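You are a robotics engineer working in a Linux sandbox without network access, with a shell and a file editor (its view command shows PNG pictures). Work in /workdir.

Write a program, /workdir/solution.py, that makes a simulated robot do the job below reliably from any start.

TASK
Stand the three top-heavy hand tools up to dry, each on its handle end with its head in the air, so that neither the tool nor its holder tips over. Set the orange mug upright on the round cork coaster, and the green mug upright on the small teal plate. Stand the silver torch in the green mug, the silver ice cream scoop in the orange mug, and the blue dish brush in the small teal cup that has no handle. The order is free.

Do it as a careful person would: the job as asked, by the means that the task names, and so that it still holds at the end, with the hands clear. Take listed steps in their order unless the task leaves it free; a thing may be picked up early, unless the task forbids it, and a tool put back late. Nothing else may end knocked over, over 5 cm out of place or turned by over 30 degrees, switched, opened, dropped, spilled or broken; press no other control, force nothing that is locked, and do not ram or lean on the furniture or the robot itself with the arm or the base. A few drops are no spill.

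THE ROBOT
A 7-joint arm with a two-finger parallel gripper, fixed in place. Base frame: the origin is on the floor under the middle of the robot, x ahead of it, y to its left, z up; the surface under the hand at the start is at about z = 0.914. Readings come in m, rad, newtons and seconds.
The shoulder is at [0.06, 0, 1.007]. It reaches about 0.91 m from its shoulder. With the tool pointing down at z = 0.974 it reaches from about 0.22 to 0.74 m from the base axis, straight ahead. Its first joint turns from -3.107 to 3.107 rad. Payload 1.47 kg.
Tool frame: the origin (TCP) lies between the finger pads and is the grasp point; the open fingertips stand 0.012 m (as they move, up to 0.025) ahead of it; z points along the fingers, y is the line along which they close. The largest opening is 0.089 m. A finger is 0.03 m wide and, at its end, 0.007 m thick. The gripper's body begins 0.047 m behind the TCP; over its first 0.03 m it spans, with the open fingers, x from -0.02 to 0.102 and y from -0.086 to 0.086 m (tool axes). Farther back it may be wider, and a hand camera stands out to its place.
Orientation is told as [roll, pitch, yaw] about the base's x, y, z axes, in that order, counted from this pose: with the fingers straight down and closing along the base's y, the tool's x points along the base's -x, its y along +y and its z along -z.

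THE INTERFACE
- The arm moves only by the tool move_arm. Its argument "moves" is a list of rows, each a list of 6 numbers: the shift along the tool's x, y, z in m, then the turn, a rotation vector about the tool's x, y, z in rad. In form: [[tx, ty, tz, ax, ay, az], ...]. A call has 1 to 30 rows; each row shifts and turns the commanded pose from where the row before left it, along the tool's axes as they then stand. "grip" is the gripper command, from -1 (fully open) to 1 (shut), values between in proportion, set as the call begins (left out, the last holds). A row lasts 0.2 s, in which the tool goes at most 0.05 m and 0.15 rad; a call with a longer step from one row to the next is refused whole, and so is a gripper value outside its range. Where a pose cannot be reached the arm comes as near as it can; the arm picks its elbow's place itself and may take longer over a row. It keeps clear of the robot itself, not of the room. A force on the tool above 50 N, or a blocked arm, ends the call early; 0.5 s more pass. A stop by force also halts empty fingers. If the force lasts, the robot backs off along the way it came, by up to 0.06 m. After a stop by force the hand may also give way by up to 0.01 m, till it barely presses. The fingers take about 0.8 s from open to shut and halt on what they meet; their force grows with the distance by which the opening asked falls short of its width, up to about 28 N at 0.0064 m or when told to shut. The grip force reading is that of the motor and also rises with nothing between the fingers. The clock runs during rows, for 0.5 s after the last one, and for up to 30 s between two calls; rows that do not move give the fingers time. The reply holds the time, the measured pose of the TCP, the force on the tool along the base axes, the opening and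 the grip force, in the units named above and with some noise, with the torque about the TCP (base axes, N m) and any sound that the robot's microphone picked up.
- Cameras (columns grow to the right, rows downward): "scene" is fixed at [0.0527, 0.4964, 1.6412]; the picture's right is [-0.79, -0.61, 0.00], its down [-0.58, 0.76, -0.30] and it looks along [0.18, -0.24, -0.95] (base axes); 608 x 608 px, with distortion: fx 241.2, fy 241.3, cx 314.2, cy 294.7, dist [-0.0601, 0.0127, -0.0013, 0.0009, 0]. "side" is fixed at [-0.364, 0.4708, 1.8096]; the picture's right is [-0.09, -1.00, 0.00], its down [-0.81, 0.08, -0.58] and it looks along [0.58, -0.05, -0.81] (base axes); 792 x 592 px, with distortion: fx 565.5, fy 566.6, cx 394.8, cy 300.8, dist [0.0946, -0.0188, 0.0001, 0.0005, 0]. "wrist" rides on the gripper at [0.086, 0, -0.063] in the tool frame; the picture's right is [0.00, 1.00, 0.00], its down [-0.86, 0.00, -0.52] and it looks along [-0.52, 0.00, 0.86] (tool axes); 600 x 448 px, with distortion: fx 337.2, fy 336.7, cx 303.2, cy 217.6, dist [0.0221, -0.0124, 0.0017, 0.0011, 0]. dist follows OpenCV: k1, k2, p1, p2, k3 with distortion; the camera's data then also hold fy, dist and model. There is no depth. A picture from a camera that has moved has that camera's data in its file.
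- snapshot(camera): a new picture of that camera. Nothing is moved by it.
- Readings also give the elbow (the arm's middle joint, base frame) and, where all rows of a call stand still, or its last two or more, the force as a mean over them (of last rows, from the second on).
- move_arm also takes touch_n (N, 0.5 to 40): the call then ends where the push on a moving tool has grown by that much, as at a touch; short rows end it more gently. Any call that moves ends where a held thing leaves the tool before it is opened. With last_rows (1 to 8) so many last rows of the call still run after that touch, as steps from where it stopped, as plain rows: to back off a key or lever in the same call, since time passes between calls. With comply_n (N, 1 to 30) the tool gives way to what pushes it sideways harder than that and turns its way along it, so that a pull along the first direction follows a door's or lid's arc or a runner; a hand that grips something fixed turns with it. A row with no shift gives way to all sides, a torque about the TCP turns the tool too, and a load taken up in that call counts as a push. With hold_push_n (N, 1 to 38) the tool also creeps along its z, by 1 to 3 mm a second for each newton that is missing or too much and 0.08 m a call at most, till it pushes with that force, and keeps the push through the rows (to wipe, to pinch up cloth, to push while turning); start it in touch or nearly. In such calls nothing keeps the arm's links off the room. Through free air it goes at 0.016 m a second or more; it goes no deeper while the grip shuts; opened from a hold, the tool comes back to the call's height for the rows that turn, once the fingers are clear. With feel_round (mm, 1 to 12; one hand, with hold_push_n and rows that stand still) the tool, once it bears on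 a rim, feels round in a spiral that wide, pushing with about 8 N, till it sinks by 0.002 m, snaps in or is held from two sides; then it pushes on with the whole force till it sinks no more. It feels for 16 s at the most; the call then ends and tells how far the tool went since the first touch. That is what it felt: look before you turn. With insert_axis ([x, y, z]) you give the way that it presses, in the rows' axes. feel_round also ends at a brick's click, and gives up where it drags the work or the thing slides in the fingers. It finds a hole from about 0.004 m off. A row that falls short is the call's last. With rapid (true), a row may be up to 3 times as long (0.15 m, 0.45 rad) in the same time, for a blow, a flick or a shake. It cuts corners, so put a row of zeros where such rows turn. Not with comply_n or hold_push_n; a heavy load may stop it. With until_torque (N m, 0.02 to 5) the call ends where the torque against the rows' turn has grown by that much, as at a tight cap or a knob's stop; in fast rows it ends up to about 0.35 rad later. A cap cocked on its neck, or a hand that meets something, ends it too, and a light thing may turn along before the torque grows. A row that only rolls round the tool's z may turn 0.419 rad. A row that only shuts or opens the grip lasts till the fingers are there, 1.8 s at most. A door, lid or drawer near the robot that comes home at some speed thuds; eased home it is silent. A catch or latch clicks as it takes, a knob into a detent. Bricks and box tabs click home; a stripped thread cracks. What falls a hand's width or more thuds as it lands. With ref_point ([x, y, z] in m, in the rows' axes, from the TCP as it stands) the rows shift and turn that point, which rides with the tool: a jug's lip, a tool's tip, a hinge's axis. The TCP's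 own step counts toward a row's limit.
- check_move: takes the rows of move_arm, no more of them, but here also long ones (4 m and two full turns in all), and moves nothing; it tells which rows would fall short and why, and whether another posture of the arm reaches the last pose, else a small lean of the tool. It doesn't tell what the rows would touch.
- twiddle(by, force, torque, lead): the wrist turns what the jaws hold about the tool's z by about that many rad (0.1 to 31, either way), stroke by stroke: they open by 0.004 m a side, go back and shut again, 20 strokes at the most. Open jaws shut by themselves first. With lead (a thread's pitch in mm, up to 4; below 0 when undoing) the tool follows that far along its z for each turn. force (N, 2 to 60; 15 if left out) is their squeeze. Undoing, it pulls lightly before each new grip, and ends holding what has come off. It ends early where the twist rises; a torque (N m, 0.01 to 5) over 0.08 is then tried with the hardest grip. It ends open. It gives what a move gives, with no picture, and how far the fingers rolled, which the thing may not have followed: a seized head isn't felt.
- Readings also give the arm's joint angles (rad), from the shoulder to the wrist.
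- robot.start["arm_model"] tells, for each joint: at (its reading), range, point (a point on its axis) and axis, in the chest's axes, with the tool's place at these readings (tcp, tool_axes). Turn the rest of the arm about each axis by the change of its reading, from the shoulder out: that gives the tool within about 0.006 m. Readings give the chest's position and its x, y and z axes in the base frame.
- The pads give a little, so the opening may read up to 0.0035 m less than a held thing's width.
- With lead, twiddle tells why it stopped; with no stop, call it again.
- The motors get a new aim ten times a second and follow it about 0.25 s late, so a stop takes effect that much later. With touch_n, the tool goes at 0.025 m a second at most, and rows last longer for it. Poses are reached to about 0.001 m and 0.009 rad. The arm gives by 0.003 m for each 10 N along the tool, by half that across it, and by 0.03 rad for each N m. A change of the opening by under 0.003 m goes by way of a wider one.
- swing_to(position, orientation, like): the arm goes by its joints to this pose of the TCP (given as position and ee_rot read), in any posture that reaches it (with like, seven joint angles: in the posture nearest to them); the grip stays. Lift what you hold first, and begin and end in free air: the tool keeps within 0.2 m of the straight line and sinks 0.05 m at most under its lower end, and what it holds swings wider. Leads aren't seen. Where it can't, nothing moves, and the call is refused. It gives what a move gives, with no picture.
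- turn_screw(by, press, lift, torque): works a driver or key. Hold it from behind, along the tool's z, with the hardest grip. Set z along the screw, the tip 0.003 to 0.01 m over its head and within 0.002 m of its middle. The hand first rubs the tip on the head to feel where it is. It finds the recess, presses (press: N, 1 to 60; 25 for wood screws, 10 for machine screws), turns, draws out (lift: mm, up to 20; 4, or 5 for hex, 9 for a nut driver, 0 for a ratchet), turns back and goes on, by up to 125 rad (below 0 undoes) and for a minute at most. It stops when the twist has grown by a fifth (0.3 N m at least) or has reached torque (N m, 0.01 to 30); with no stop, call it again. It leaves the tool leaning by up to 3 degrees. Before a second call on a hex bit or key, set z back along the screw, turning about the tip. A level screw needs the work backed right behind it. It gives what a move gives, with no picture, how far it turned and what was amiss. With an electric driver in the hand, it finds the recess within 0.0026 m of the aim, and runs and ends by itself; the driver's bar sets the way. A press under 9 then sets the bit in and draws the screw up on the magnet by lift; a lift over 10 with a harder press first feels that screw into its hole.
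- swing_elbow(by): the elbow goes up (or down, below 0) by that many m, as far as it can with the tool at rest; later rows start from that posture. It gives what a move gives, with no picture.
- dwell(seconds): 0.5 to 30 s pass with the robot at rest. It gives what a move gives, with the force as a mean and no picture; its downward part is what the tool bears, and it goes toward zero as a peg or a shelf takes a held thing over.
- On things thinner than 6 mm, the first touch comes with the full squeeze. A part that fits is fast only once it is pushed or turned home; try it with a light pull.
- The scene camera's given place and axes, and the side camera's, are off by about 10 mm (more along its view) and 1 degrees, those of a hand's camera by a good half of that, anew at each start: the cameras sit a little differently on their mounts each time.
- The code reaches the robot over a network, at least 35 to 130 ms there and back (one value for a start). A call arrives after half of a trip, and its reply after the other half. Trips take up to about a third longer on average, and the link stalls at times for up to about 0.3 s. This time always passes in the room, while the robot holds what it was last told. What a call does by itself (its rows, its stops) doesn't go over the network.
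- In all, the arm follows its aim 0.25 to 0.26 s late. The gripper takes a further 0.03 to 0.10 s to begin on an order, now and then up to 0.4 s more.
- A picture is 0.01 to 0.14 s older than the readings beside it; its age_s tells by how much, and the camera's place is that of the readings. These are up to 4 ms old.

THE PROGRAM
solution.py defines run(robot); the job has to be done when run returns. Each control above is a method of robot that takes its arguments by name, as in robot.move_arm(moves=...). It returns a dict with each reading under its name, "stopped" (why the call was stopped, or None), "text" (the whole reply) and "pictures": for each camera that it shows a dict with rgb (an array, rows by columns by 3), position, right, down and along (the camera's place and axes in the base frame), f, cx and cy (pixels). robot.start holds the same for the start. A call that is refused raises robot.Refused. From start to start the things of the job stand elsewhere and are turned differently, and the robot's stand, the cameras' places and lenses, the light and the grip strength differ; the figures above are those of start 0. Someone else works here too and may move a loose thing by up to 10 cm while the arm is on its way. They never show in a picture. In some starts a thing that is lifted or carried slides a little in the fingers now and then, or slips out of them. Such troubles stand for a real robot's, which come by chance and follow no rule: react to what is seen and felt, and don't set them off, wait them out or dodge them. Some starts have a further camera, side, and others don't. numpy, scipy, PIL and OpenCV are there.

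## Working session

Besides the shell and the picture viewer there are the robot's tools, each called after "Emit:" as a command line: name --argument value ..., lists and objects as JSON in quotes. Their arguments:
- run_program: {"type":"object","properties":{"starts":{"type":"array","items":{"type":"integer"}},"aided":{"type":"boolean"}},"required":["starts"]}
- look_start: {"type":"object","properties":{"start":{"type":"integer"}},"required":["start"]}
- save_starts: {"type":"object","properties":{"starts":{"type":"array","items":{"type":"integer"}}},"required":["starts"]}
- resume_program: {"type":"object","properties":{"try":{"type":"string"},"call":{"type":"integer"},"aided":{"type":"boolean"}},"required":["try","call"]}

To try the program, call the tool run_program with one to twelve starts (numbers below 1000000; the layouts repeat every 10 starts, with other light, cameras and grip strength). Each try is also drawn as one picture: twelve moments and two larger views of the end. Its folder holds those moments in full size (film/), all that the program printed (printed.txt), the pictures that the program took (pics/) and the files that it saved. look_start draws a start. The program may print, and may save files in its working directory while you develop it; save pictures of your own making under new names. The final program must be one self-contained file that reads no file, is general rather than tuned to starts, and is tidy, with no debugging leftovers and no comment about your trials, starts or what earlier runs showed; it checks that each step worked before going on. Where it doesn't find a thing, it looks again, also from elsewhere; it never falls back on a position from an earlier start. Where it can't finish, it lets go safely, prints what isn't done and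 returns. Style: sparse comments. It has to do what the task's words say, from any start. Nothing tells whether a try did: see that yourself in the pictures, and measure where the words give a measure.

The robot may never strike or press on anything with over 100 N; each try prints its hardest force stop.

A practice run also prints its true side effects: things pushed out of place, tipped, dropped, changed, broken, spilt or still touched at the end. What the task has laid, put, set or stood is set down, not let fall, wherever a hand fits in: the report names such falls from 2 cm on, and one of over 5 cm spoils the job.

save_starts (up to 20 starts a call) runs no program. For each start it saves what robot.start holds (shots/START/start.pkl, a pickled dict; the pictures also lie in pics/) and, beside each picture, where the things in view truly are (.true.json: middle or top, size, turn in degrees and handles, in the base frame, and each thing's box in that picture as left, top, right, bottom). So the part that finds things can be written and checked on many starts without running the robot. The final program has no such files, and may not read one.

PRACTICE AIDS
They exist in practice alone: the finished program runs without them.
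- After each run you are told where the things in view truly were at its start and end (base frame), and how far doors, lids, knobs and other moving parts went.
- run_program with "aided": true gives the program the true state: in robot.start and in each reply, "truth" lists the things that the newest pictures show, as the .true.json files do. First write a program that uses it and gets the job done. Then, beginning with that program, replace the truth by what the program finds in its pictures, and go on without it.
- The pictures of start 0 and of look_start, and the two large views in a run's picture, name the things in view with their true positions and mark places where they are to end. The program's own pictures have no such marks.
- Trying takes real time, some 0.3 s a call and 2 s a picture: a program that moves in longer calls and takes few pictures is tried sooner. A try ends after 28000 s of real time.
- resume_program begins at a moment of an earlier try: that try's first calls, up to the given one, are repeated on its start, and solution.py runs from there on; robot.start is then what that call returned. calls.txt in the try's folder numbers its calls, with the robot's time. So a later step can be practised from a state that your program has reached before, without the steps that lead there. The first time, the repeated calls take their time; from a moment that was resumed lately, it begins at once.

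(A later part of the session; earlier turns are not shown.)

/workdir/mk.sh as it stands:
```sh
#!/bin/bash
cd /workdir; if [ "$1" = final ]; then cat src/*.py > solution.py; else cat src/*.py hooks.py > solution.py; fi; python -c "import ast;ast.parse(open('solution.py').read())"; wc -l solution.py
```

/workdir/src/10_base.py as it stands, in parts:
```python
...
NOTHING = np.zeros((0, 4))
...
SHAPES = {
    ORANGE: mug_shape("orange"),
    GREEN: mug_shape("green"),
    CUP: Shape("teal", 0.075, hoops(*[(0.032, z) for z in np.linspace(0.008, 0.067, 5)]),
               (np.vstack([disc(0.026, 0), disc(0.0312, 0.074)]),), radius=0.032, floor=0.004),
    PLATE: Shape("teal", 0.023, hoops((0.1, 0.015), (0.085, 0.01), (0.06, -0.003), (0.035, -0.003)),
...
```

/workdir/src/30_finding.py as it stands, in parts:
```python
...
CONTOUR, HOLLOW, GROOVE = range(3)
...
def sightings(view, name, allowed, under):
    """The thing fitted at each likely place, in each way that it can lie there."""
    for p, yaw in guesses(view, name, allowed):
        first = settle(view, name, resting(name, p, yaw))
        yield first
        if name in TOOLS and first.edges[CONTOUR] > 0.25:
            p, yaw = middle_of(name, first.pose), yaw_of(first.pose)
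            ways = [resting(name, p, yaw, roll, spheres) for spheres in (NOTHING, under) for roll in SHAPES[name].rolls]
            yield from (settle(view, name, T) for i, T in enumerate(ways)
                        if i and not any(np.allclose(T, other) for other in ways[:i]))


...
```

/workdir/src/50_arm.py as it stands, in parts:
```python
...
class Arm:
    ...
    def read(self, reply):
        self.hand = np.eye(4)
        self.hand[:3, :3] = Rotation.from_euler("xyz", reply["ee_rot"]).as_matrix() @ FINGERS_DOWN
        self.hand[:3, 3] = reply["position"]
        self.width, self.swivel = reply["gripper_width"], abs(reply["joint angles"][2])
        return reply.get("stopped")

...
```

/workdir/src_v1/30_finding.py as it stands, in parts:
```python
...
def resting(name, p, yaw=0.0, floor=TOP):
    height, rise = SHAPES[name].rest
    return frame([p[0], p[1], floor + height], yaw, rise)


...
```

View /workdir/v/a.png

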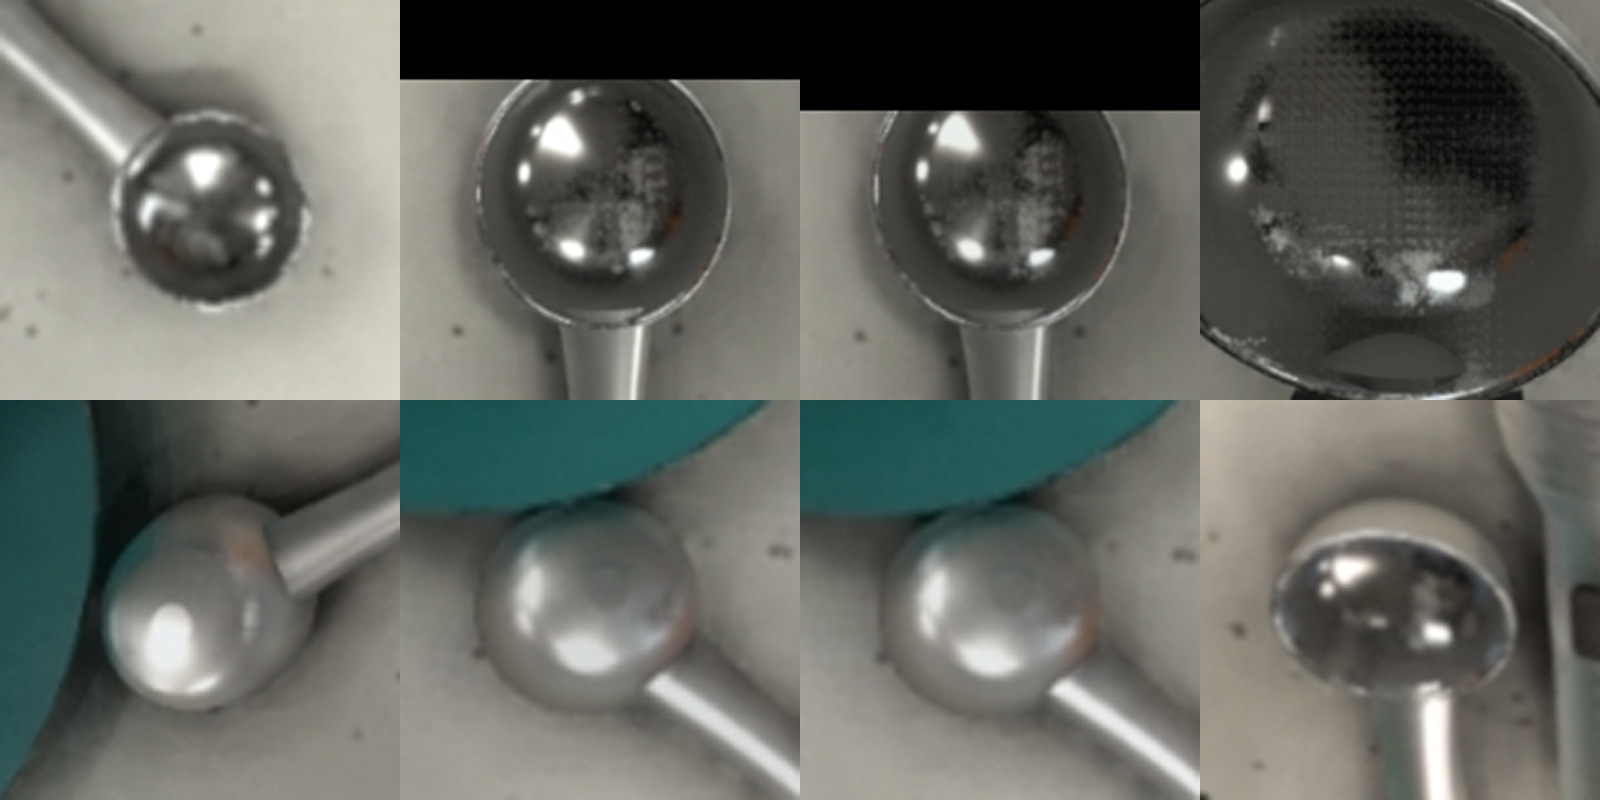

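```bash
cd /workdir; python - <<'E'
p='src/30_finding.py'; s=open(p).read()
s=s.replace("""            ways = [resting(name, p, yaw, roll, spheres) for spheres in (NOTHING, under) for roll in SHAPES[name].rolls]
""","""            rolls = SHAPES[name].rolls if first.edges[HOLLOW] < 0.36 else (0.0,)
            ways = [resting(name, p, yaw, roll, spheres) for spheres in (NOTHING, under) for roll in rolls]
""")
open(p,'w').write(s)
E
grep -B3 -A1 '!!' runs/009_start2[01]/log.txt -h | cut -c1-250; grep -B8 -A6 'NOT SEEN' runs/009_start21/log.txt | cut -c1-200; sed -n 1,30p runs/009_start20/log.txt | cut -c1-190
```

```text
83 pic 26 transfer>find>seek
   spot ice cream scoop 1.00 [0.086 0.571 0.929] [-140.    2.    0.]
84 189.7 cpu0.8 move_ transfer>pick>approach 1 {'grip': 0.1} [0.0816, 0.4825, 1.2087] w 0.0397 F [-0.3, 0.2, -0.5] el 1.2866 J [0.9, -0.5, 0.5, 2.0, 0.4, 0.9, -0.3]
85 190.8 cpu0.0 swing transfer>pick>approach>travel 0 {} [0.0816, 0.4829, 1.2084] w 0.0397 F [0.4, 0.6, 0.3] el 1.2928 J [1.1, -0.4, 0.3, 2.0, 0.2, 0.9, -0.2] !! out of reach, approached as far as the arm can: row 1
86 197.3 cpu0.0 move_ transfer>pick>approach>travel 30 {} [0.0691, 0.5305, 1.1013] w 0.0397 F [-0.5, -0.1, -0.6] el 1.2738 J [1.2, 0.3, 0.6, 1.3, -0.3, 1.7, -1.0]
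--
92 209.2 cpu0.0 move_ transfer>pick 4 {} [0.0615, 0.5532, 0.9812] w 0.0182 F [-0.1, -0.8, -1.6] el 1.2815 J [1.0, 0.2, 0.6, 1.8, -0.3, 1.1, -2.1]
93 pic 28 transfer>pick
   in_hand 0.69 moved 3.9 mm 3.3 deg
94 211.2 cpu1.0 swing transfer>deliver>seek>travel 0 {} [0.0615, 0.5531, 0.9809] w 0.0182 F [-0.5, -0.1, -0.8] el 1.2815 J [1.0, 0.2, 0.6, 1.8, -0.3, 1.1, -2.1] !! out of reach, approached as far as the arm can: row 1
95 219.1 cpu1.3 move_ transfer>deliver>seek>travel 30 {} [0.1203, 0.566, 1.0811] w 0.0182 F [0.8, -0.4, -1.6] el 1.3006 J [1.0, -0.0, 0.4, 1.9, 0.0, 0.8, -0.0]
--
185 395.7 cpu0.4 move_ find>seek>travel 26 {} [0.5642, 0.2432, 1.1824] w 0.0399 F [-0.1, 1.0, -0.7] el 1.3009 J [1.0, -0.3, -0.5, 2.0, -0.2, 0.6, 0.2]
186 pic 58 find>seek
   spot teal cup 0.91 [0.676 0.295 0.914] [0. 0. 0.]
187 396.6 cpu0.1 swing find>seek>travel 0 {} [0.5641, 0.2435, 1.1824] w 0.0399 F [-0.7, -0.2, 0.0] el 1.3009 J [1.0, -0.3, -0.5, 2.0, -0.2, 0.6, 0.2] !! out of reach, approached as far as the arm can: row 1
188 403.1 cpu0.1 move_ find>seek>travel 29 {} [0.087, 0.592, 1.2217] w 0.0399 F [0.4, 0.2, 0.4] el 1.3063 J [1.5, -0.1, 0.0, 1.9, -0.0, 0.6, 0.0]
81 178.5 cpu0.0 move_ transfer>deliver>set_down>let_go 1 {'grip': -0.14} [0.6921, 0.3016, 1.0535] w 0.051 F [0.4, 0.1, 0.6] el 1.2686 J [0.5, 0.3, -0.0, 1.9, 0.4, -0.1, -0.4]
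82 180.1 cpu0.0 move_ transfer>deliver>set_down>let_go 5 {} [0.6346, 0.2735, 1.0844] w 0.0502 F [0.2, -0.5, -0.5] el 1.298 J [0.7, 0.1, -0.2, 2.2, 0.3, -0.1, -0.3]
83 pic 26 transfer>deliver>set_down>let_go
84 182.8 cpu0.1 move_ transfer>find>seek>travel 10 {} [0.5823, 0.2507, 1.2242] w 0.0508 F [-0.1, 0.0, 0.0] el 1.3053 J [0.9, -0.2, -0.4, 1.9, -0.2, 0.6, 0.1]
85 pic 27 transfer>find>seek
   spot dish brush 0.97 [0.705 0.308 0.996] [22. 56. -0.]
86 190.2 cpu2.2 move_ transfer>find>seek>travel 23 {} [0.1181, 0.3935, 1.2211] w 0.0508 F [0.4, -0.2, 0.2] el 1.2832 J [1.4, -0.6, 0.0, 2.0, 0.0, 1.2, -0.0]
87 pic 28 transfer>find>seek
   NOT SEEN torch 0.46
88 194.1 cpu1.4 move_ transfer>find>seek>travel 10 {} [-0.0035, 0.393, 1.2222] w 0.0501 F [-0.8, 0.0, 0.1] el 1.2848 J [1.5, -0.6, 0.1, 2.0, 0.1, 1.2, -0.1]
89 pic 29 transfer>find>seek
   spot torch 0.98 [0.125 0.44  0.934] [-45.   3.   0.]
90 196.1 cpu1.0 move_ transfer>pick>approach 1 {'grip': -0.51} [-0.0034, 0.393, 1.2223] w 0.0667 F [-0.1, 0.4, 0.2] el 1.2848 J [1.5, -0.6, 0.1, 2.0, 0.1, 1.2, -0.1]
91 202.7 cpu0.0 move_ transfer>pick>approach>travel 30 {} [0.1019, 0.4087, 1.1176] w 0.0664 F [0.4, -0.4, -0.8] el 1.3037 J [1.2, -0.1, 0.1, 1.7, 0.1, 1.6, 0.8]
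92 207.0 cpu0.0 move_ transfer>pick>approach>travel 19 {} [0.1635, 0.4024, 1.0562] w 0.0664 F [-0.7, 0.7, -0.7] el 1.3029 J [1.1, -0.3, 0.1, 2.1, 0.2, 1.3, 2.0]
1 2.4 cpu0.0 swing survey 0 {} [0.2437, 0.286, 1.2302] w 0.0889 F [0.0, 0.9, 0.3] el 1.2433 J [1.0, -0.8, 0.0, 2.2, 0.0, 1.2, 0.0]
2 4.0 cpu0.0 move_ survey 1 {'grip': 1.0} [0.244, 0.2857, 1.2298] w 0.0 F [-0.4, -1.3, -0.2] el 1.2427 J [1.0, -0.8, -0.0, 2.2, 0.0, 1.2, -0.0]
3 6.0 cpu0.0 move_ survey>visit>travel 7 {} [0.3346, 0.2319, 1.2314] w 0.0 F [-0.1, -0.2, -0.8] el 1.2711 J [1.1, -0.6, -0.3, 2.0, -0.0, 1.4, -0.4]
4 pic 0 survey>visit
5 8.9 cpu0.0 move_ survey>visit>travel 11 {} [0.156, 0.3472, 1.2275] w 0.0 F [-0.2, -0.4, 0.2] el 1.2724 J [1.0, -0.6, 0.3, 2.0, -0.0, 1.4, 0.4]
6 pic 1 survey>visit
7 16.3 cpu2.5 move_ survey>tour>visit>travel 21 {} [0.4191, -0.0182, 1.2312] w 0.0 F [-0.2, 0.3, -0.5] el 1.2592 J [0.6, -0.7, -0.4, 2.0, -0.3, 1.4, -0.0]
8 pic 2 survey>tour>visit
9 22.1 cpu0.0 move_ survey>tour>visit>travel 26 {} [0.0296, 0.36, 1.2292] w 0.0 F [-0.3, 0.0, 0.4] el 1.2691 J [1.2, -0.7, 0.3, 2.0, 0.1, 1.4, 0.2]
10 pic 3 survey>tour>visit
11 24.8 cpu0.0 move_ survey>tour>visit>travel 10 {} [0.0459, 0.5288, 1.2297] w 0.0 F [-0.1, -0.1, -0.1] el 1.3006 J [1.3, -0.4, 0.3, 2.0, 0.2, 0.7, -0.1]
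12 pic 4 survey>tour>visit
13 28.5 cpu0.0 move_ survey>tour>visit>travel 15 {} [0.3232, 0.4582, 1.229] w 0.0 F [-0.2, -0.2, -0.8] el 1.3003 J [1.0, -0.3, 0.1, 2.0, 0.0, 0.7, -0.0]
14 pic 5 survey>tour>visit
15 32.4 cpu0.0 move_ survey>tour>visit>travel 16 {} [0.5373, 0.2315, 1.2313] w 0.0 F [0.1, -0.4, 0.2] el 1.3005 J [0.6, -0.3, -0.1, 2.0, -0.1, 0.7, 0.1]
16 pic 6 survey>tour>visit
   spot orange mug 0.95 [0.508 0.332 0.914] [-111.   -0.    0.]
   spot green mug 0.87 [0.568 0.601 0.914] [105.   0.   0.]
   spot teal cup 0.97 [0.68  0.291 0.914] [0. 0. 0.]
   spot cork coaster 1.00 [0.285 0.632 0.914] [0. 0. 0.]
   spot teal plate 1.00 [0.013 0.712 0.914] [0. 0. 0.]
   spot torch 1.00 [0.172 0.447 0.934] [-44.   3.   0.]
   spot ice cream scoop 1.00 [0.086 0.571 0.929] [-140.    2.    0.]
   spot dish brush 0.87 [0.36  0.198 0.921] [-123.    0.    0.]
17 56.9 cpu21.1 move_ transfer>find>seek>travel 14 {} [0.4677, 0.4799, 1.1652] w 0.0 F [-0.4, 0.3, 0.6] el 1.301 J [0.8, -0.0, 0.0, 2.0, -0.0, 0.3, 0.0]
18 pic 7 transfer>find>seek
   spot green mug 0.91 [0.567 0.6   0.914] [105.   0.   0.]
19 58.4 cpu0.2 move_ transfer>pick>approach 1 {'grip': 0.19} [0.4678, 0.4797, 1.1652] w 0.0359 F [-0.3, 0.5, -0.2] el 1.301 J [0.8, -0.0, 0.0, 2.0, -0.0, 0.3, 0.0]
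20 61.0 cpu0.0 move_ transfer>pick>approach>travel 10 {} [0.5912, 0.5746, 1.0699] w 0.0359 F [-0.5, -0.2, 0.6] el 1.2124 J [0.8, 0.6, -0.0, 1.2, 0.1, 0.6, -0.1]
21 pic 8 transfer>pick>approach
```

```bash
cd /workdir; ./mk.sh
```

```text
1583 solution.py
```

Emit:
run_program --starts '[22,23,24,25,26,27,28,29,7,12]' --aided true

```text
start 22: the program ran to its end; ended at 386 s after 164 calls; force stops 0; side effects: none; picture: runs/010_start22/film.png
truly, at the start (base frame, m): mug middle [0.545, 0.073, 0.962], turned -52.0 degrees; cork coaster middle [0.525, 0.224, 0.917], turned -94.0 degrees; mug middle [0.716, 0.093, 0.962], turned 0.0 degrees; side plate middle [0.458, 0.566, 0.926], turned 149.0 degrees; torch middle [0.363, 0.2, 0.936], turned -90.0 degrees; dish brush middle [0.387, -0.132, 0.928], turned 77.0 degrees; brush cup top [0.658, -0.264, 0.918], turned 63.0 degrees; ice cream scoop middle [0.451, 0.331, 0.927], turned -175.0 degrees; mug top [0.533, 0.088, 0.92], turned -52.0 degrees
truly, at the end (base frame, m): mug middle [0.535, 0.213, 0.968], turned -38.0 degrees; cork coaster middle [0.525, 0.224, 0.917], turned -94.0 degrees; mug middle [0.471, 0.579, 0.967], turned 48.0 degrees; side plate middle [0.458, 0.566, 0.926], turned 149.0 degrees; torch middle [0.465, 0.576, 1.007], turned 55.0 degrees; mug top [0.459, 0.565, 0.925], turned 48.0 degrees; dish brush middle [0.679, -0.273, 0.997], turned -21.0 degrees; brush cup top [0.658, -0.264, 0.918], turned 63.0 degrees; ice cream scoop middle [0.543, 0.235, 1.007], turned 24.0 degrees; mug top [0.521, 0.224, 0.927], turned -38.0 degrees; brush cup middle [0.658, -0.264, 0.952], turned 63.0 degrees; hand soap pump middle [0.861, -0.337, 1.092], slid to -0.0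 (shut 0.0, open 0.013); hand soap bottle middle [0.865, -0.335, 0.992], turned -65.0 degrees
truly, parts that move: hand soap pump slides from 0 (shut) to 13 (open) mm: -0 at the start, -0 to -0 on the way, -0 at the end; frother whisk turns from 0 (shut) to 360 (open) degrees: -0 at the start, -0 to -0 on the way, -0 at the end; pod drawer slides from 0 (shut) to 220 (open) mm: 0 at the start, 0 to 0 on the way, 0 at the end; cup size dial turns from 0 (shut) to 120 (open) degrees: 0 at the start, 0 to 0 on the way, 0 at the end; faucet spout turns from -35 (shut) to 75 (open) degrees: 0 at the start, 0 to 0 on the way, 0 at the end; coffee maker lid turns from 0 (shut) to 62 (open) degrees: -0 at the start, -0 to -0 on the way, -0 at the end
Trying again: the fingers met something on their way to the dish brush

start 23: the program ran to its end; ended at 441 s after 201 calls; force stops 0; side effects: none; picture: runs/010_start23/film.png
truly, at the start (base frame, m): mug middle [0.338, 0.383, 0.962], turned -134.0 degrees; cork coaster middle [0.305, 0.533, 0.917], turned -39.0 degrees; mug middle [0.587, 0.587, 0.962], turned -171.0 degrees; side plate middle [0.148, 0.658, 0.926], turned -45.0 degrees; torch middle [0.235, 0.252, 0.936], turned -41.0 degrees; mug top [0.605, 0.59, 0.92], turned -171.0 degrees; dish brush middle [0.515, 0.1, 0.928], turned 159.0 degrees; brush cup top [0.61, 0.216, 0.918], turned -24.0 degrees; ice cream scoop middle [0.154, 0.475, 0.927], turned -45.0 degrees; mug top [0.351, 0.397, 0.92], turned -134.0 degrees; brush cup middle [0.61, 0.216, 0.952], turned -24.0 degrees
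truly, at the end (base frame, m): mug middle [0.293, 0.519, 0.968], turned -140.0 degrees; cork coaster middle [0.305, 0.533, 0.917], turned -39.0 degrees; mug middle [0.134, 0.649, 0.967], turned -137.0 degrees; side plate middle [0.148, 0.658, 0.926], turned -45.0 degrees; torch middle [0.147, 0.675, 1.007], turned 80.0 degrees; mug top [0.147, 0.662, 0.925], turned -137.0 degrees; dish brush middle [0.632, 0.222, 0.997], turned 21.0 degrees; brush cup top [0.61, 0.216, 0.918], turned -24.0 degrees; ice cream scoop middle [0.317, 0.553, 1.007], turned 66.0 degrees; mug top [0.307, 0.531, 0.927], turned -140.0 degrees; brush cup middle [0.61, 0.216, 0.952], turned -24.0 degrees; hand soap pump middle [0.908, 0.363, 1.092], slid to -0.0 (shut 0.0, open 0.013)
truly, parts that move: hand soap pump slides from 0 (shut) to 13 (open) mm: -0 at the start, -0 to -0 on the way, -0 at the end; milk frother on button slides from 0 (shut) to 2 (open) mm: -0 at the start, -0 to -0 on the way, -0 at the end; faucet spout turns from -35 (shut) to 75 (open) degrees: 0 at the start, 0 to 0 on the way, 0 at the end
Trying again: the arm fell short of its pose
While making the hand free: the arm fell short of its pose
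Trying again: the arm fell short of its pose

start 24: the program ran to its end; ended at 330 s after 141 calls; force stops 0; side effects: none; picture: runs/010_start24/film.png
truly, at the start (base frame, m): mug middle [0.395, 0.41, 0.962], turned 179.0 degrees; cork coaster middle [0.316, 0.551, 0.917], turned 112.0 degrees; mug middle [0.493, 0.586, 0.962], turned -178.0 degrees; side plate middle [0.061, 0.737, 0.926], turned -32.0 degrees; torch middle [0.086, 0.397, 0.936], turned 163.0 degrees; mug top [0.512, 0.587, 0.92], turned -178.0 degrees; dish brush middle [0.223, 0.242, 0.928], turned 120.0 degrees; brush cup top [0.564, 0.392, 0.918], turned -48.0 degrees; ice cream scoop middle [0.139, 0.49, 0.927], turned -45.0 degrees; brush cup middle [0.564, 0.392, 0.952], turned -48.0 degrees
truly, at the end (base frame, m): mug middle [0.301, 0.549, 0.968], turned -170.0 degrees; cork coaster middle [0.316, 0.551, 0.917], turned 111.0 degrees; mug middle [0.047, 0.731, 0.967], turned -150.0 degrees; side plate middle [0.061, 0.737, 0.926], turned -32.0 degrees; torch middle [0.062, 0.755, 1.008], turned 89.0 degrees; mug top [0.063, 0.741, 0.925], turned -150.0 degrees; dish brush middle [0.581, 0.406, 0.997], turned 36.0 degrees; brush cup top [0.564, 0.393, 0.918], turned -48.0 degrees; ice cream scoop middle [0.331, 0.574, 1.007], turned 62.0 degrees; mug top [0.32, 0.552, 0.927], turned -170.0 degrees; brush cup middle [0.564, 0.393, 0.952], turned -48.0 degrees; hand soap pump middle [0.894, 0.377, 1.092], slid to -0.0 (shut 0.0, open 0.013)
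truly, parts that move: hand soap pump slides from 0 (shut) to 13 (open) mm: -0 at the start, -0 to -0 on the way, -0 at the end; milk frother on button slides from 0 (shut) to 2 (open) mm: -0 at the start, -0 to -0 on the way, -0 at the end; frother whisk turns from 0 (shut) to 360 (open) degrees: -0 at the start, -0 to -0 on the way, -0 at the end; pod drawer slides from 0 (shut) to 220 (open) mm: 0 at the start, 0 to 0 on the way, 0 at the end; clean or dirty sign turns from 0 (shut) to 180 (open) degrees: 0 at the start, 0 to 0 on the way, 0 at the end

start 25: the program ran to its end; ended at 333 s after 145 calls; force stops 0; side effects: none; picture: runs/010_start25/film.png
truly, at the start (base frame, m): mug middle [0.356, 0.446, 0.962], turned 112.0 degrees; cork coaster middle [0.399, 0.668, 0.917], turned -39.0 degrees; mug middle [0.521, 0.39, 0.962], turned -46.0 degrees; side plate middle [0.127, 0.706, 0.926], turned -45.0 degrees; torch middle [0.155, 0.438, 0.936], turned -45.0 degrees; mug top [0.508, 0.403, 0.92], turned -46.0 degrees; dish brush middle [0.439, 0.235, 0.928], turned 44.0 degrees; brush cup top [0.577, 0.229, 0.918], turned -26.0 degrees; ice cream scoop middle [0.132, 0.524, 0.927], turned -45.0 degrees; mug top [0.363, 0.429, 0.92], turned 112.0 degrees; brush cup middle [0.577, 0.229, 0.952], turned -26.0 degrees
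truly, at the end (base frame, m): mug middle [0.391, 0.682, 0.968], turned 120.0 degrees; cork coaster middle [0.399, 0.668, 0.917], turned -39.0 degrees; mug middle [0.148, 0.702, 0.967], turned -5.0 degrees; side plate middle [0.127, 0.706, 0.926], turned -45.0 degrees; torch middle [0.129, 0.716, 1.007], turned 84.0 degrees; mug top [0.129, 0.704, 0.925], turned -5.0 degrees; dish brush middle [0.597, 0.238, 0.997], turned 22.0 degrees; brush cup top [0.577, 0.229, 0.918], turned -26.0 degrees; ice cream scoop middle [0.409, 0.689, 1.007], turned 64.0 degrees; mug top [0.4, 0.666, 0.927], turned 120.0 degrees; brush cup middle [0.577, 0.229, 0.952], turned -26.0 degrees; hand soap pump middle [0.887, 0.411, 1.092], slid to -0.0 (shut 0.0, open 0.013)
truly, parts that move: hand soap pump slides from 0 (shut) to 13 (open) mm: -0 at the start, -0 to -0 on the way, -0 at the end; clean or dirty sign turns from 0 (shut) to 180 (open) degrees: 0 at the start, 0 to 0 on the way, 0 at the end; pod drawer slides from 0 (shut) to 220 (open) mm: 0 at the start, 0 to 0 on the way, 0 at the end; frother whisk turns from 0 (shut) to 360 (open) degrees: -0 at the start, -0 to -0 on the way, -0 at the end; left tip-out tray turns from 0 (shut) to 40 (open) degrees: -0 at the start, -0 to -0 on the way, -0 at the end; dishwasher door turns from 0 (shut) to 88 (open) degrees: 0 at the start, 0 to 0 on the way, 0 at the end; milk frother on button slides from 0 (shut) to 2 (open) mm: -0 at the start, -0 to -0 on the way, -0 at the end

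start 26: the program ran to its end; ended at 338 s after 158 calls; force stops 0; side effects: none; picture: runs/010_start26/film.png
truly, at the start (base frame, m): mug middle [0.39, 0.371, 0.962], turned 100.0 degrees; cork coaster middle [0.347, 0.575, 0.917], turned -134.0 degrees; mug middle [0.608, 0.474, 0.962], turned 158.0 degrees; side plate middle [0.106, 0.699, 0.926], turned -45.0 degrees; torch middle [0.126, 0.367, 0.936], turned 124.0 degrees; dish brush middle [0.472, 0.195, 0.928], turned -71.0 degrees; brush cup top [0.505, 0.545, 0.918], turned -46.0 degrees; ice cream scoop middle [0.112, 0.517, 0.927], turned -45.0 degrees
truly, at the end (base frame, m): mug middle [0.345, 0.595, 0.968], turned 107.0 degrees; cork coaster middle [0.347, 0.575, 0.917], turned -134.0 degrees; mug middle [0.088, 0.692, 0.967], turned -158.0 degrees; side plate middle [0.106, 0.699, 0.926], turned -45.0 degrees; torch middle [0.105, 0.712, 1.007], turned 86.0 degrees; mug top [0.106, 0.699, 0.925], turned -158.0 degrees; dish brush middle [0.518, 0.563, 0.997], turned 51.0 degrees; brush cup top [0.505, 0.545, 0.918], turned -46.0 degrees; ice cream scoop middle [0.363, 0.598, 1.007], turned 62.0 degrees; mug top [0.35, 0.577, 0.927], turned 107.0 degrees; brush cup middle [0.505, 0.545, 0.952], turned -46.0 degrees; stacking cup middle [0.5, 0.749, 1.202], turned -97.0 degrees; stacking cup middle [0.501, 0.748, 1.14], turned -94.0 degrees; stacking cup middle [0.5, 0.749, 1.079], turned -97.0 degrees; stacking cup middle [0.499, 0.749, 1.018], turned -101.0 degrees; cup rack middle [0.502, 0.764, 1.078], turned -95.0 degrees
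truly, parts that move: hand soap pump slides from 0 (shut) to 13 (open) mm: -0 at the start, -0 to -0 on the way, -0 at the end; clean or dirty sign turns from 0 (shut) to 180 (open) degrees: 0 at the start, 0 to 0 on the way, 0 at the end; milk frother on button slides from 0 (shut) to 2 (open) mm: -0 at the start, -0 to -0 on the way, -0 at the end; frother whisk turns from 0 (shut) to 360 (open) degrees: -0 at the start, -0 to -0 on the way, -0 at the end; pod drawer slides from 0 (shut) to 220 (open) mm: 0 at the start, 0 to 0 on the way, 0 at the end; left tip-out tray turns from 0 (shut) to 40 (open) degrees: -0 at the start, -0 to -0 on the way, -0 at the end
Trying again: the dish brush slipped out

start 27: the program ran to its end; ended at 310 s after 139 calls; force stops 0; side effects: none; picture: runs/010_start27/film.png
truly, at the start (base frame, m): mug middle [0.34, 0.43, 0.962], turned -31.0 degrees; cork coaster middle [0.254, 0.552, 0.917], turned 19.0 degrees; mug middle [0.612, 0.42, 0.962], turned 173.0 degrees; side plate middle [0.068, 0.677, 0.926], turned 25.0 degrees; torch middle [0.111, 0.397, 0.936], turned 43.0 degrees; mug top [0.631, 0.417, 0.92], turned 173.0 degrees; dish brush middle [0.35, 0.213, 0.928], turned 58.0 degrees; brush cup top [0.522, 0.244, 0.918], turned -41.0 degrees; ice cream scoop middle [-0.007, 0.488, 0.927], turned -46.0 degrees; brush cup middle [0.522, 0.244, 0.952], turned -41.0 degrees
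truly, at the end (base frame, m): mug middle [0.271, 0.544, 0.968], turned -20.0 degrees; cork coaster middle [0.254, 0.552, 0.917], turned 19.0 degrees; mug middle [0.053, 0.667, 0.967], turned -140.0 degrees; side plate middle [0.068, 0.677, 0.926], turned 25.0 degrees; torch middle [0.066, 0.691, 1.007], turned 92.0 degrees; mug top [0.067, 0.678, 0.925], turned -140.0 degrees; dish brush middle [0.541, 0.257, 0.996], turned 32.0 degrees; brush cup top [0.523, 0.244, 0.918], turned -41.0 degrees; ice cream scoop middle [0.26, 0.574, 1.007], turned 71.0 degrees; mug top [0.254, 0.551, 0.927], turned -20.0 degrees; brush cup middle [0.523, 0.244, 0.952], turned -41.0 degrees
truly, parts that move: hand soap pump slides from 0 (shut) to 13 (open) mm: -0 at the start, -0 to -0 on the way, -0 at the end; frother whisk turns from 0 (shut) to 360 (open) degrees: -0 at the start, -0 to -0 on the way, -0 at the end

start 28: the program ran to its end; ended at 325 s after 141 calls; force stops 0; side effects: none; picture: runs/010_start28/film.png
truly, at the start (base frame, m): mug middle [0.466, 0.395, 0.962], turned -56.0 degrees; cork coaster middle [0.409, 0.547, 0.917], turned 167.0 degrees; mug middle [0.662, 0.497, 0.962], turned -56.0 degrees; side plate middle [-0.006, 0.655, 0.926], turned 130.0 degrees; torch middle [0.153, 0.376, 0.936], turned -21.0 degrees; mug top [0.652, 0.512, 0.92], turned -56.0 degrees; dish brush middle [0.482, 0.117, 0.928], turned -4.0 degrees; brush cup top [0.356, 0.34, 0.918], turned 98.0 degrees; ice cream scoop middle [0.14, 0.568, 0.927], turned 35.0 degrees; mug top [0.456, 0.411, 0.92], turned -56.0 degrees; brush cup middle [0.356, 0.34, 0.952], turned 98.0 degrees
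truly, at the end (base frame, m): mug middle [0.417, 0.535, 0.968], turned -47.0 degrees; cork coaster middle [0.409, 0.547, 0.917], turned 167.0 degrees; mug middle [0.013, 0.65, 0.967], turned -5.0 degrees; side plate middle [-0.006, 0.655, 0.926], turned 130.0 degrees; torch middle [-0.008, 0.664, 1.007], turned 97.0 degrees; mug top [-0.006, 0.652, 0.925], turned -5.0 degrees; dish brush middle [0.368, 0.359, 0.997], turned 53.0 degrees; brush cup top [0.356, 0.341, 0.918], turned 98.0 degrees; ice cream scoop middle [0.419, 0.569, 1.007], turned 55.0 degrees; mug top [0.405, 0.549, 0.927], turned -47.0 degrees; brush cup middle [0.356, 0.341, 0.952], turned 98.0 degrees
truly, parts that move: coffee maker brew button slides from 0 (shut) to 2 (open) mm: -0 at the start, -0 to -0 on the way, -0 at the end; pod drawer slides from 0 (shut) to 220 (open) mm: 0 at the start, 0 to 0 on the way, 0 at the end; milk frother on button slides from 0 (shut) to 2 (open) mm: -0 at the start, -0 to -0 on the way, -0 at the end; coffee maker lid turns from 0 (shut) to 62 (open) degrees: -0 at the start, -0 to -0 on the way, -0 at the end

start 29: the program ran to its end; ended at 553 s after 258 calls; force stops 0; side effects: mug tipped; picture: runs/010_start29/film.png
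truly, at the start (base frame, m): mug middle [0.557, 0.101, 0.962], turned 74.0 degrees; cork coaster middle [0.684, 0.048, 0.917], turned 106.0 degrees; mug middle [0.85, -0.046, 0.962], turned -6.0 degrees; side plate middle [0.474, 0.548, 0.926], turned -82.0 degrees; torch middle [0.4, 0.236, 0.936], turned -90.0 degrees; mug top [0.831, -0.044, 0.92], turned -6.0 degrees; dish brush middle [0.411, -0.078, 0.928], turned -169.0 degrees; brush cup top [0.586, -0.264, 0.918], turned -134.0 degrees; ice cream scoop middle [0.445, 0.312, 0.927], turned -90.0 degrees
truly, at the end (base frame, m): mug middle [0.489, 0.278, 0.944], turned 85.0 degrees; cork coaster middle [0.681, 0.054, 0.917], turned 104.0 degrees; mug middle [0.485, 0.567, 0.967], turned 63.0 degrees; side plate middle [0.474, 0.548, 0.926], turned -82.0 degrees; torch middle [0.483, 0.562, 1.007], turned 49.0 degrees; mug top [0.477, 0.55, 0.925], turned 63.0 degrees; dish brush middle [0.606, -0.277, 0.996], turned -28.0 degrees; brush cup top [0.586, -0.267, 0.918], turned -135.0 degrees; ice cream scoop middle [0.578, 0.216, 0.926], turned 23.0 degrees; mug top [0.529, 0.258, 0.953], turned 85.0 degrees; brush cup middle [0.586, -0.267, 0.952], turned -135.0 degrees; hand soap pump middle [0.898, -0.301, 1.092], slid to -0.0 (shut 0.0, open 0.013)
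truly, parts that move: cup size dial turns from 0 (shut) to 120 (open) degrees: 0 at the start, 0 to 0 on the way, 0 at the end; milk frother on button slides from 0 (shut) to 2 (open) mm: -0 at the start, -0 to -0 on the way, -0 at the end; hand soap pump slides from 0 (shut) to 13 (open) mm: -0 at the start, -0 to -0 on the way, -0 at the end; clean or dirty sign turns from 0 (shut) to 180 (open) degrees: 0 at the start, 0 to 0 on the way, 0 at the end; pod drawer slides from 0 (shut) to 220 (open) mm: 0 at the start, 0 to 0 on the way, 0 at the end; left tip-out tray turns from 0 (shut) to 40 (open) degrees: -0 at the start, -0 to -0 on the way, -0 at the end; coffee maker lid turns from 0 (shut) to 62 (open) degrees: -0 at the start, -0 to -0 on the way, -0 at the end; frother whisk turns from 0 (shut) to 360 (open) degrees: -0 at the start, -0 to -0 on the way, -0 at the end
Trying again: stopped in row 2: the arm was blocked; the commanded pose is now the measured one
While making the hand free: stopped in row 2: the arm was blocked; the commanded pose is now the measured one
While making the hand free: stopped in row 1: the arm was blocked; the commanded pose is now the measured one
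Trying again: the ice cream scoop needs another hold
Trying again: the orange mug is not to be seen
Trying again: the orange mug is not to be seen
Trying again: the orange mug is not to be seen
Not done: the orange mug is not at its place, the cork coaster.
Not done: the ice cream scoop is not at its place, the orange mug.

start 7: the program ran to its end; ended at 302 s after 138 calls; force stops 0; side effects: none; picture: runs/010_start7/film.png
truly, at the start (base frame, m): mug middle [0.34, 0.43, 0.962], turned -31.0 degrees; cork coaster middle [0.254, 0.552, 0.917], turned 19.0 degrees; mug middle [0.612, 0.42, 0.962], turned 173.0 degrees; side plate middle [0.068, 0.677, 0.926], turned 25.0 degrees; torch middle [0.111, 0.397, 0.936], turned 43.0 degrees; dish brush middle [0.35, 0.213, 0.928], turned 58.0 degrees; brush cup top [0.522, 0.244, 0.918], turned -41.0 degrees; ice cream scoop middle [-0.007, 0.488, 0.927], turned -46.0 degrees; mug top [0.324, 0.44, 0.92], turned -31.0 degrees
truly, at the end (base frame, m): mug middle [0.272, 0.545, 0.968], turned -20.0 degrees; cork coaster middle [0.254, 0.552, 0.917], turned 19.0 degrees; mug middle [0.053, 0.666, 0.967], turned -141.0 degrees; side plate middle [0.068, 0.677, 0.926], turned 25.0 degrees; torch middle [0.067, 0.692, 1.008], turned 88.0 degrees; mug top [0.067, 0.678, 0.925], turned -141.0 degrees; dish brush middle [0.542, 0.256, 0.996], turned 30.0 degrees; brush cup top [0.522, 0.244, 0.918], turned -41.0 degrees; ice cream scoop middle [0.261, 0.575, 1.008], turned 71.0 degrees; mug top [0.254, 0.552, 0.927], turned -20.0 degrees; brush cup middle [0.522, 0.244, 0.952], turned -41.0 degrees
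truly, parts that move: hand soap pump slides from 0 (shut) to 13 (open) mm: -0 at the start, -0 to -0 on the way, -0 at the end

start 12: the program ran to its end; ended at 360 s after 153 calls; force stops 0; side effects: none; picture: runs/010_start12/film.png
truly, at the start (base frame, m): mug middle [0.545, 0.073, 0.962], turned -52.0 degrees; cork coaster middle [0.525, 0.224, 0.917], turned -95.0 degrees; mug middle [0.716, 0.093, 0.962], turned 0.0 degrees; side plate middle [0.458, 0.566, 0.926], turned 149.0 degrees; torch middle [0.363, 0.2, 0.936], turned -90.0 degrees; mug top [0.697, 0.093, 0.92], turned 0.0 degrees; dish brush middle [0.387, -0.133, 0.928], turned 77.0 degrees; brush cup top [0.658, -0.264, 0.918], turned 63.0 degrees; ice cream scoop middle [0.451, 0.331, 0.927], turned -175.0 degrees; brush cup middle [0.658, -0.264, 0.952], turned 63.0 degrees
truly, at the end (base frame, m): mug middle [0.538, 0.214, 0.968], turned -36.0 degrees; cork coaster middle [0.525, 0.224, 0.917], turned -94.0 degrees; mug middle [0.471, 0.58, 0.967], turned 54.0 degrees; side plate middle [0.458, 0.566, 0.926], turned 149.0 degrees; torch middle [0.468, 0.575, 1.007], turned 53.0 degrees; mug top [0.46, 0.565, 0.925], turned 54.0 degrees; dish brush middle [0.678, -0.273, 0.997], turned -21.0 degrees; brush cup top [0.658, -0.264, 0.918], turned 63.0 degrees; ice cream scoop middle [0.545, 0.235, 1.007], turned 24.0 degrees; mug top [0.523, 0.225, 0.927], turned -36.0 degrees; brush cup middle [0.658, -0.264, 0.952], turned 63.0 degrees; hand soap pump middle [0.861, -0.337, 1.092], slid to -0.0 (shut 0.0, open 0.013); hand soap bottle middle [0.865, -0.335, 0.992], turned -65.0 degrees
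truly, parts that move: hand soap pump slides from 0 (shut) to 13 (open) mm: -0 at the start, -0 to -0 on the way, -0 at the end; frother whisk turns from 0 (shut) to 360 (open) degrees: -0 at the start, -0 to -0 on the way, -0 at the end; clean or dirty sign turns from 0 (shut) to 180 (open) degrees: 0 at the start, 0 to 0 on the way, 0 at the end; coffee maker brew button slides from 0 (shut) to 2 (open) mm: -0 at the start, -0 to -0 on the way, -0 at the end; pod drawer slides from 0 (shut) to 220 (open) mm: 0 at the start, 0 to 0 on the way, 0 at the end; coffee maker power button slides from 0 (shut) to 2 (open) mm: -0 at the start, -0 to -0 on the way, -0 at the end; cup size dial turns from 0 (shut) to 120 (open) degrees: 0 at the start, 0 to 0 on the way, 0 at the end; coffee drawer slides from 0 (shut) to 475 (open) mm: 0 at the start, 0 to 0 on the way, 0 at the end
```

```bash
cd /workdir; python ana.py 010 | grep -v "out of reach, approached as far as the arm can: row 1$" | cut -c1-170
```

```text
== runs/010_start12
  38 deliver>seek held torch err(hand) [ 2. -1. -7.] tilt 72 76 w 0.0439
   NOT SEEN torch 0.38
   touch ['5', '0', ' -1', 'c -3', '-1'] min elbow 1.2406 pics 49 clock 360.2 ['END cpu 89'] min in_hand 0.60
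   end orang 2/0, green 2/0, dish  22/58, ice c 24/55, torch 13/60
== runs/010_start22
  23 recover MOVED dish b [-0.016  0.074  0.   ] yaw 4.0 tilt 0 since 22
  41 deliver>seek held torch err(hand) [ 1. -0. -6.] tilt 72 76 w 0.0439
   TROUBLE the fingers met something on their way to the dish brush transfer>pick
   touch ['0', '0', ' -1', 'c -3', '-2'] min elbow 1.2371 pics 51 clock 386.3 ['END cpu 87'] min in_hand 0.61
   end orang 5/0, green 1/0, dish  23/58, ice c 25/55, torch 13/60
== runs/010_start23
  44 pick held ice cr err(hand) [-0.  1. -7.] tilt 2 3 w 0.0188
   TROUBLE the arm fell short of its pose transfer>deliver>set_down
   TROUBLE the arm fell short of its pose recover>park>travel
   TROUBLE the arm fell short of its pose transfer>deliver>set_down
   touch ['0', '0', ' 1', ' -1', ' -2', 'c -3', '-3'] min elbow 1.1841 pics 62 clock 441.3 ['END cpu 93'] min in_hand 0.56
   end orang 3/0, green 4/0, dish  23/58, ice c 24/53, torch 13/60
== runs/010_start24
  29 deliver>seek held torch err(hand) [ 2. -2. -6.] tilt 72 76 w 0.0437
  37 deliver held dish b err(hand) [  1. -11.  -3.] tilt 72 71 w 0.0278
   touch ['3', '2', 'c -5', '-1', ' -3'] min elbow 1.2338 pics 46 clock 329.6 ['END cpu 74'] min in_hand 0.27
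   end orang 4/0, green 4/0, dish  21/58, ice c 25/53, torch 15/64
== runs/010_start25
  29 deliver>seek held torch err(hand) [ 2. -2. -6.] tilt 72 76 w 0.0433
  30 deliver held torch err(hand) [ 1. -2. -6.] tilt 71 75 w 0.0433
   touch ['1', '0', ' -2', '-1', 'c -3'] min elbow 1.2341 pics 46 clock 332.8 ['END cpu 73'] min in_hand 0.57
   end orang 3/0, green 3/0, dish  22/58, ice c 25/54, torch 12/60
== runs/010_start26
  41 deliver>seek held torch err(hand) [ 2. -2. -6.] tilt 72 76 w 0.0439
   TROUBLE the dish brush slipped out transfer>deliver>seek>travel>check_hold
   touch ['0', '4', ' 1', 'c -2', '-1'] min elbow 1.2426 pics 51 clock 338.4 ['END cpu 75'] min in_hand 0.58
   end orang 4/0, green 1/0, dish  22/58, ice c 24/54, torch 13/60
== runs/010_start27
   touch ['2', '-2', '1', ' -3', 'c -3'] min elbow 1.2436 pics 46 clock 310.1 ['END cpu 69'] min in_hand 0.44
   end orang 2/0, green 2/0, dish  22/57, ice c 24/55, torch 12/60
== runs/010_start28
  32 deliver held ice cr err(hand) [ 2. -7. -3.] tilt 76 75 w 0.0185
  37 pick held torch err(hand) [ 4.  1. -5.] tilt 1 4 w 0.0439
  39 deliver held torch err(hand) [ 4. -1. -5.] tilt 72 75 w 0.0439
   touch ['0', '1', ' -2', 'c -3', '-3'] min elbow 1.179 pics 48 clock 325.3 ['END cpu 87'] min in_hand 0.40
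   end orang 5/0, green 3/0, dish  22/58, ice c 25/53, torch 13/60
== runs/010_start29
  11 deliver>seek held green  err(hand) [ 4. -1.  3.] tilt 6 0 w 0.0109
  15 transfer>pick>approach MOVED orange [-0.031  0.045  0.   ] yaw 1.0 tilt 0 since 14
  39 deliver held ice cr err(hand) [ 3.  8. -4.] tilt 74 75 w 0.0186
  40 recover>let_go MOVED orange [-0.067  0.153 -0.023] yaw -31.0 tilt 89 since 39
  40 recover>let_go MOVED cork c [-0.003  0.006  0.   ] yaw -2.0 tilt 0 since 39
  54 deliver>seek held ice cr err(hand) [ 2. -2. 10.] tilt 104 109 w 0.0186
  55 deliver>seek held ice cr err(hand) [ 2. -2. 10.] tilt 104 110 w 0.0186
  56 deliver>seek held ice cr err(hand) [ 2. -2. 12.] tilt 102 109 w 0.0181
  57 deliver>seek held ice cr err(hand) [ 1. -2. 15.] tilt 102 111 w 0.0181
   TROUBLE stopped in row 2: the arm was blocked; the commanded pose is now the measured one transfer>deliver>set_down
   TROUBLE stopped in row 2: the arm was blocked; the commanded pose is now the measured one recover>park>travel
   TROUBLE stopped in row 1: the arm was blocked; the commanded pose is now the measured one recover>park>travel
   grip': 0.1} [0.7071, 0.0633, 1.1415] w 0.0405 F [0.2, -0.7, -0.2] el 1.2986 J [0.0, 0.0, 0.1, 2.1, -0.1, -0.2, 0.1] !! heard: thud
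   NOT SEEN ice cream scoop 0.44
   NOT SEEN ice cream scoop 0.36
   TROUBLE the ice cream scoop needs another hold transfer>deliver>landing
   NOT SEEN orange mug 0.07
   NOT SEEN orange mug 0.04
   NOT SEEN orange mug 0.00
   NOT SEEN orange mug 0.00
   TROUBLE the orange mug is not to be seen transfer>deliver
   NOT SEEN orange mug 0.25
   NOT SEEN orange mug 0.19
   NOT SEEN orange mug 0.16
   NOT SEEN orange mug 0.17
   NOT SEEN orange mug 0.25
   TROUBLE the orange mug is not to be seen find
   NOT SEEN orange mug 0.26
   NOT SEEN orange mug 0.21
   NOT SEEN orange mug 0.15
   NOT SEEN orange mug 0.16
   NOT SEEN orange mug 0.26
   TROUBLE the orange mug is not to be seen find
   touch ['6', '1', ' 1', '-3', 'c 0', 'c 6', 'c 24'] min elbow 1.1994 pics 89 clock 553.2 ['END cpu 101'] min in_hand 0.35
   end orang 169/89 BAD, green 3/0, dish  22/58, ice c 30/178 BAD, torch 13/60
== runs/010_start7
  16 deliver>seek held torch err(hand) [ 2. -1. -5.] tilt 75 80 w 0.0437
   touch ['1', '-1', '-0', ' -3', 'c -2'] min elbow 1.2445 pics 46 clock 301.6 ['END cpu 71'] min in_hand 0.62
   end orang 1/0, green 1/0, dish  23/57, ice c 24/54, torch 14/63
```

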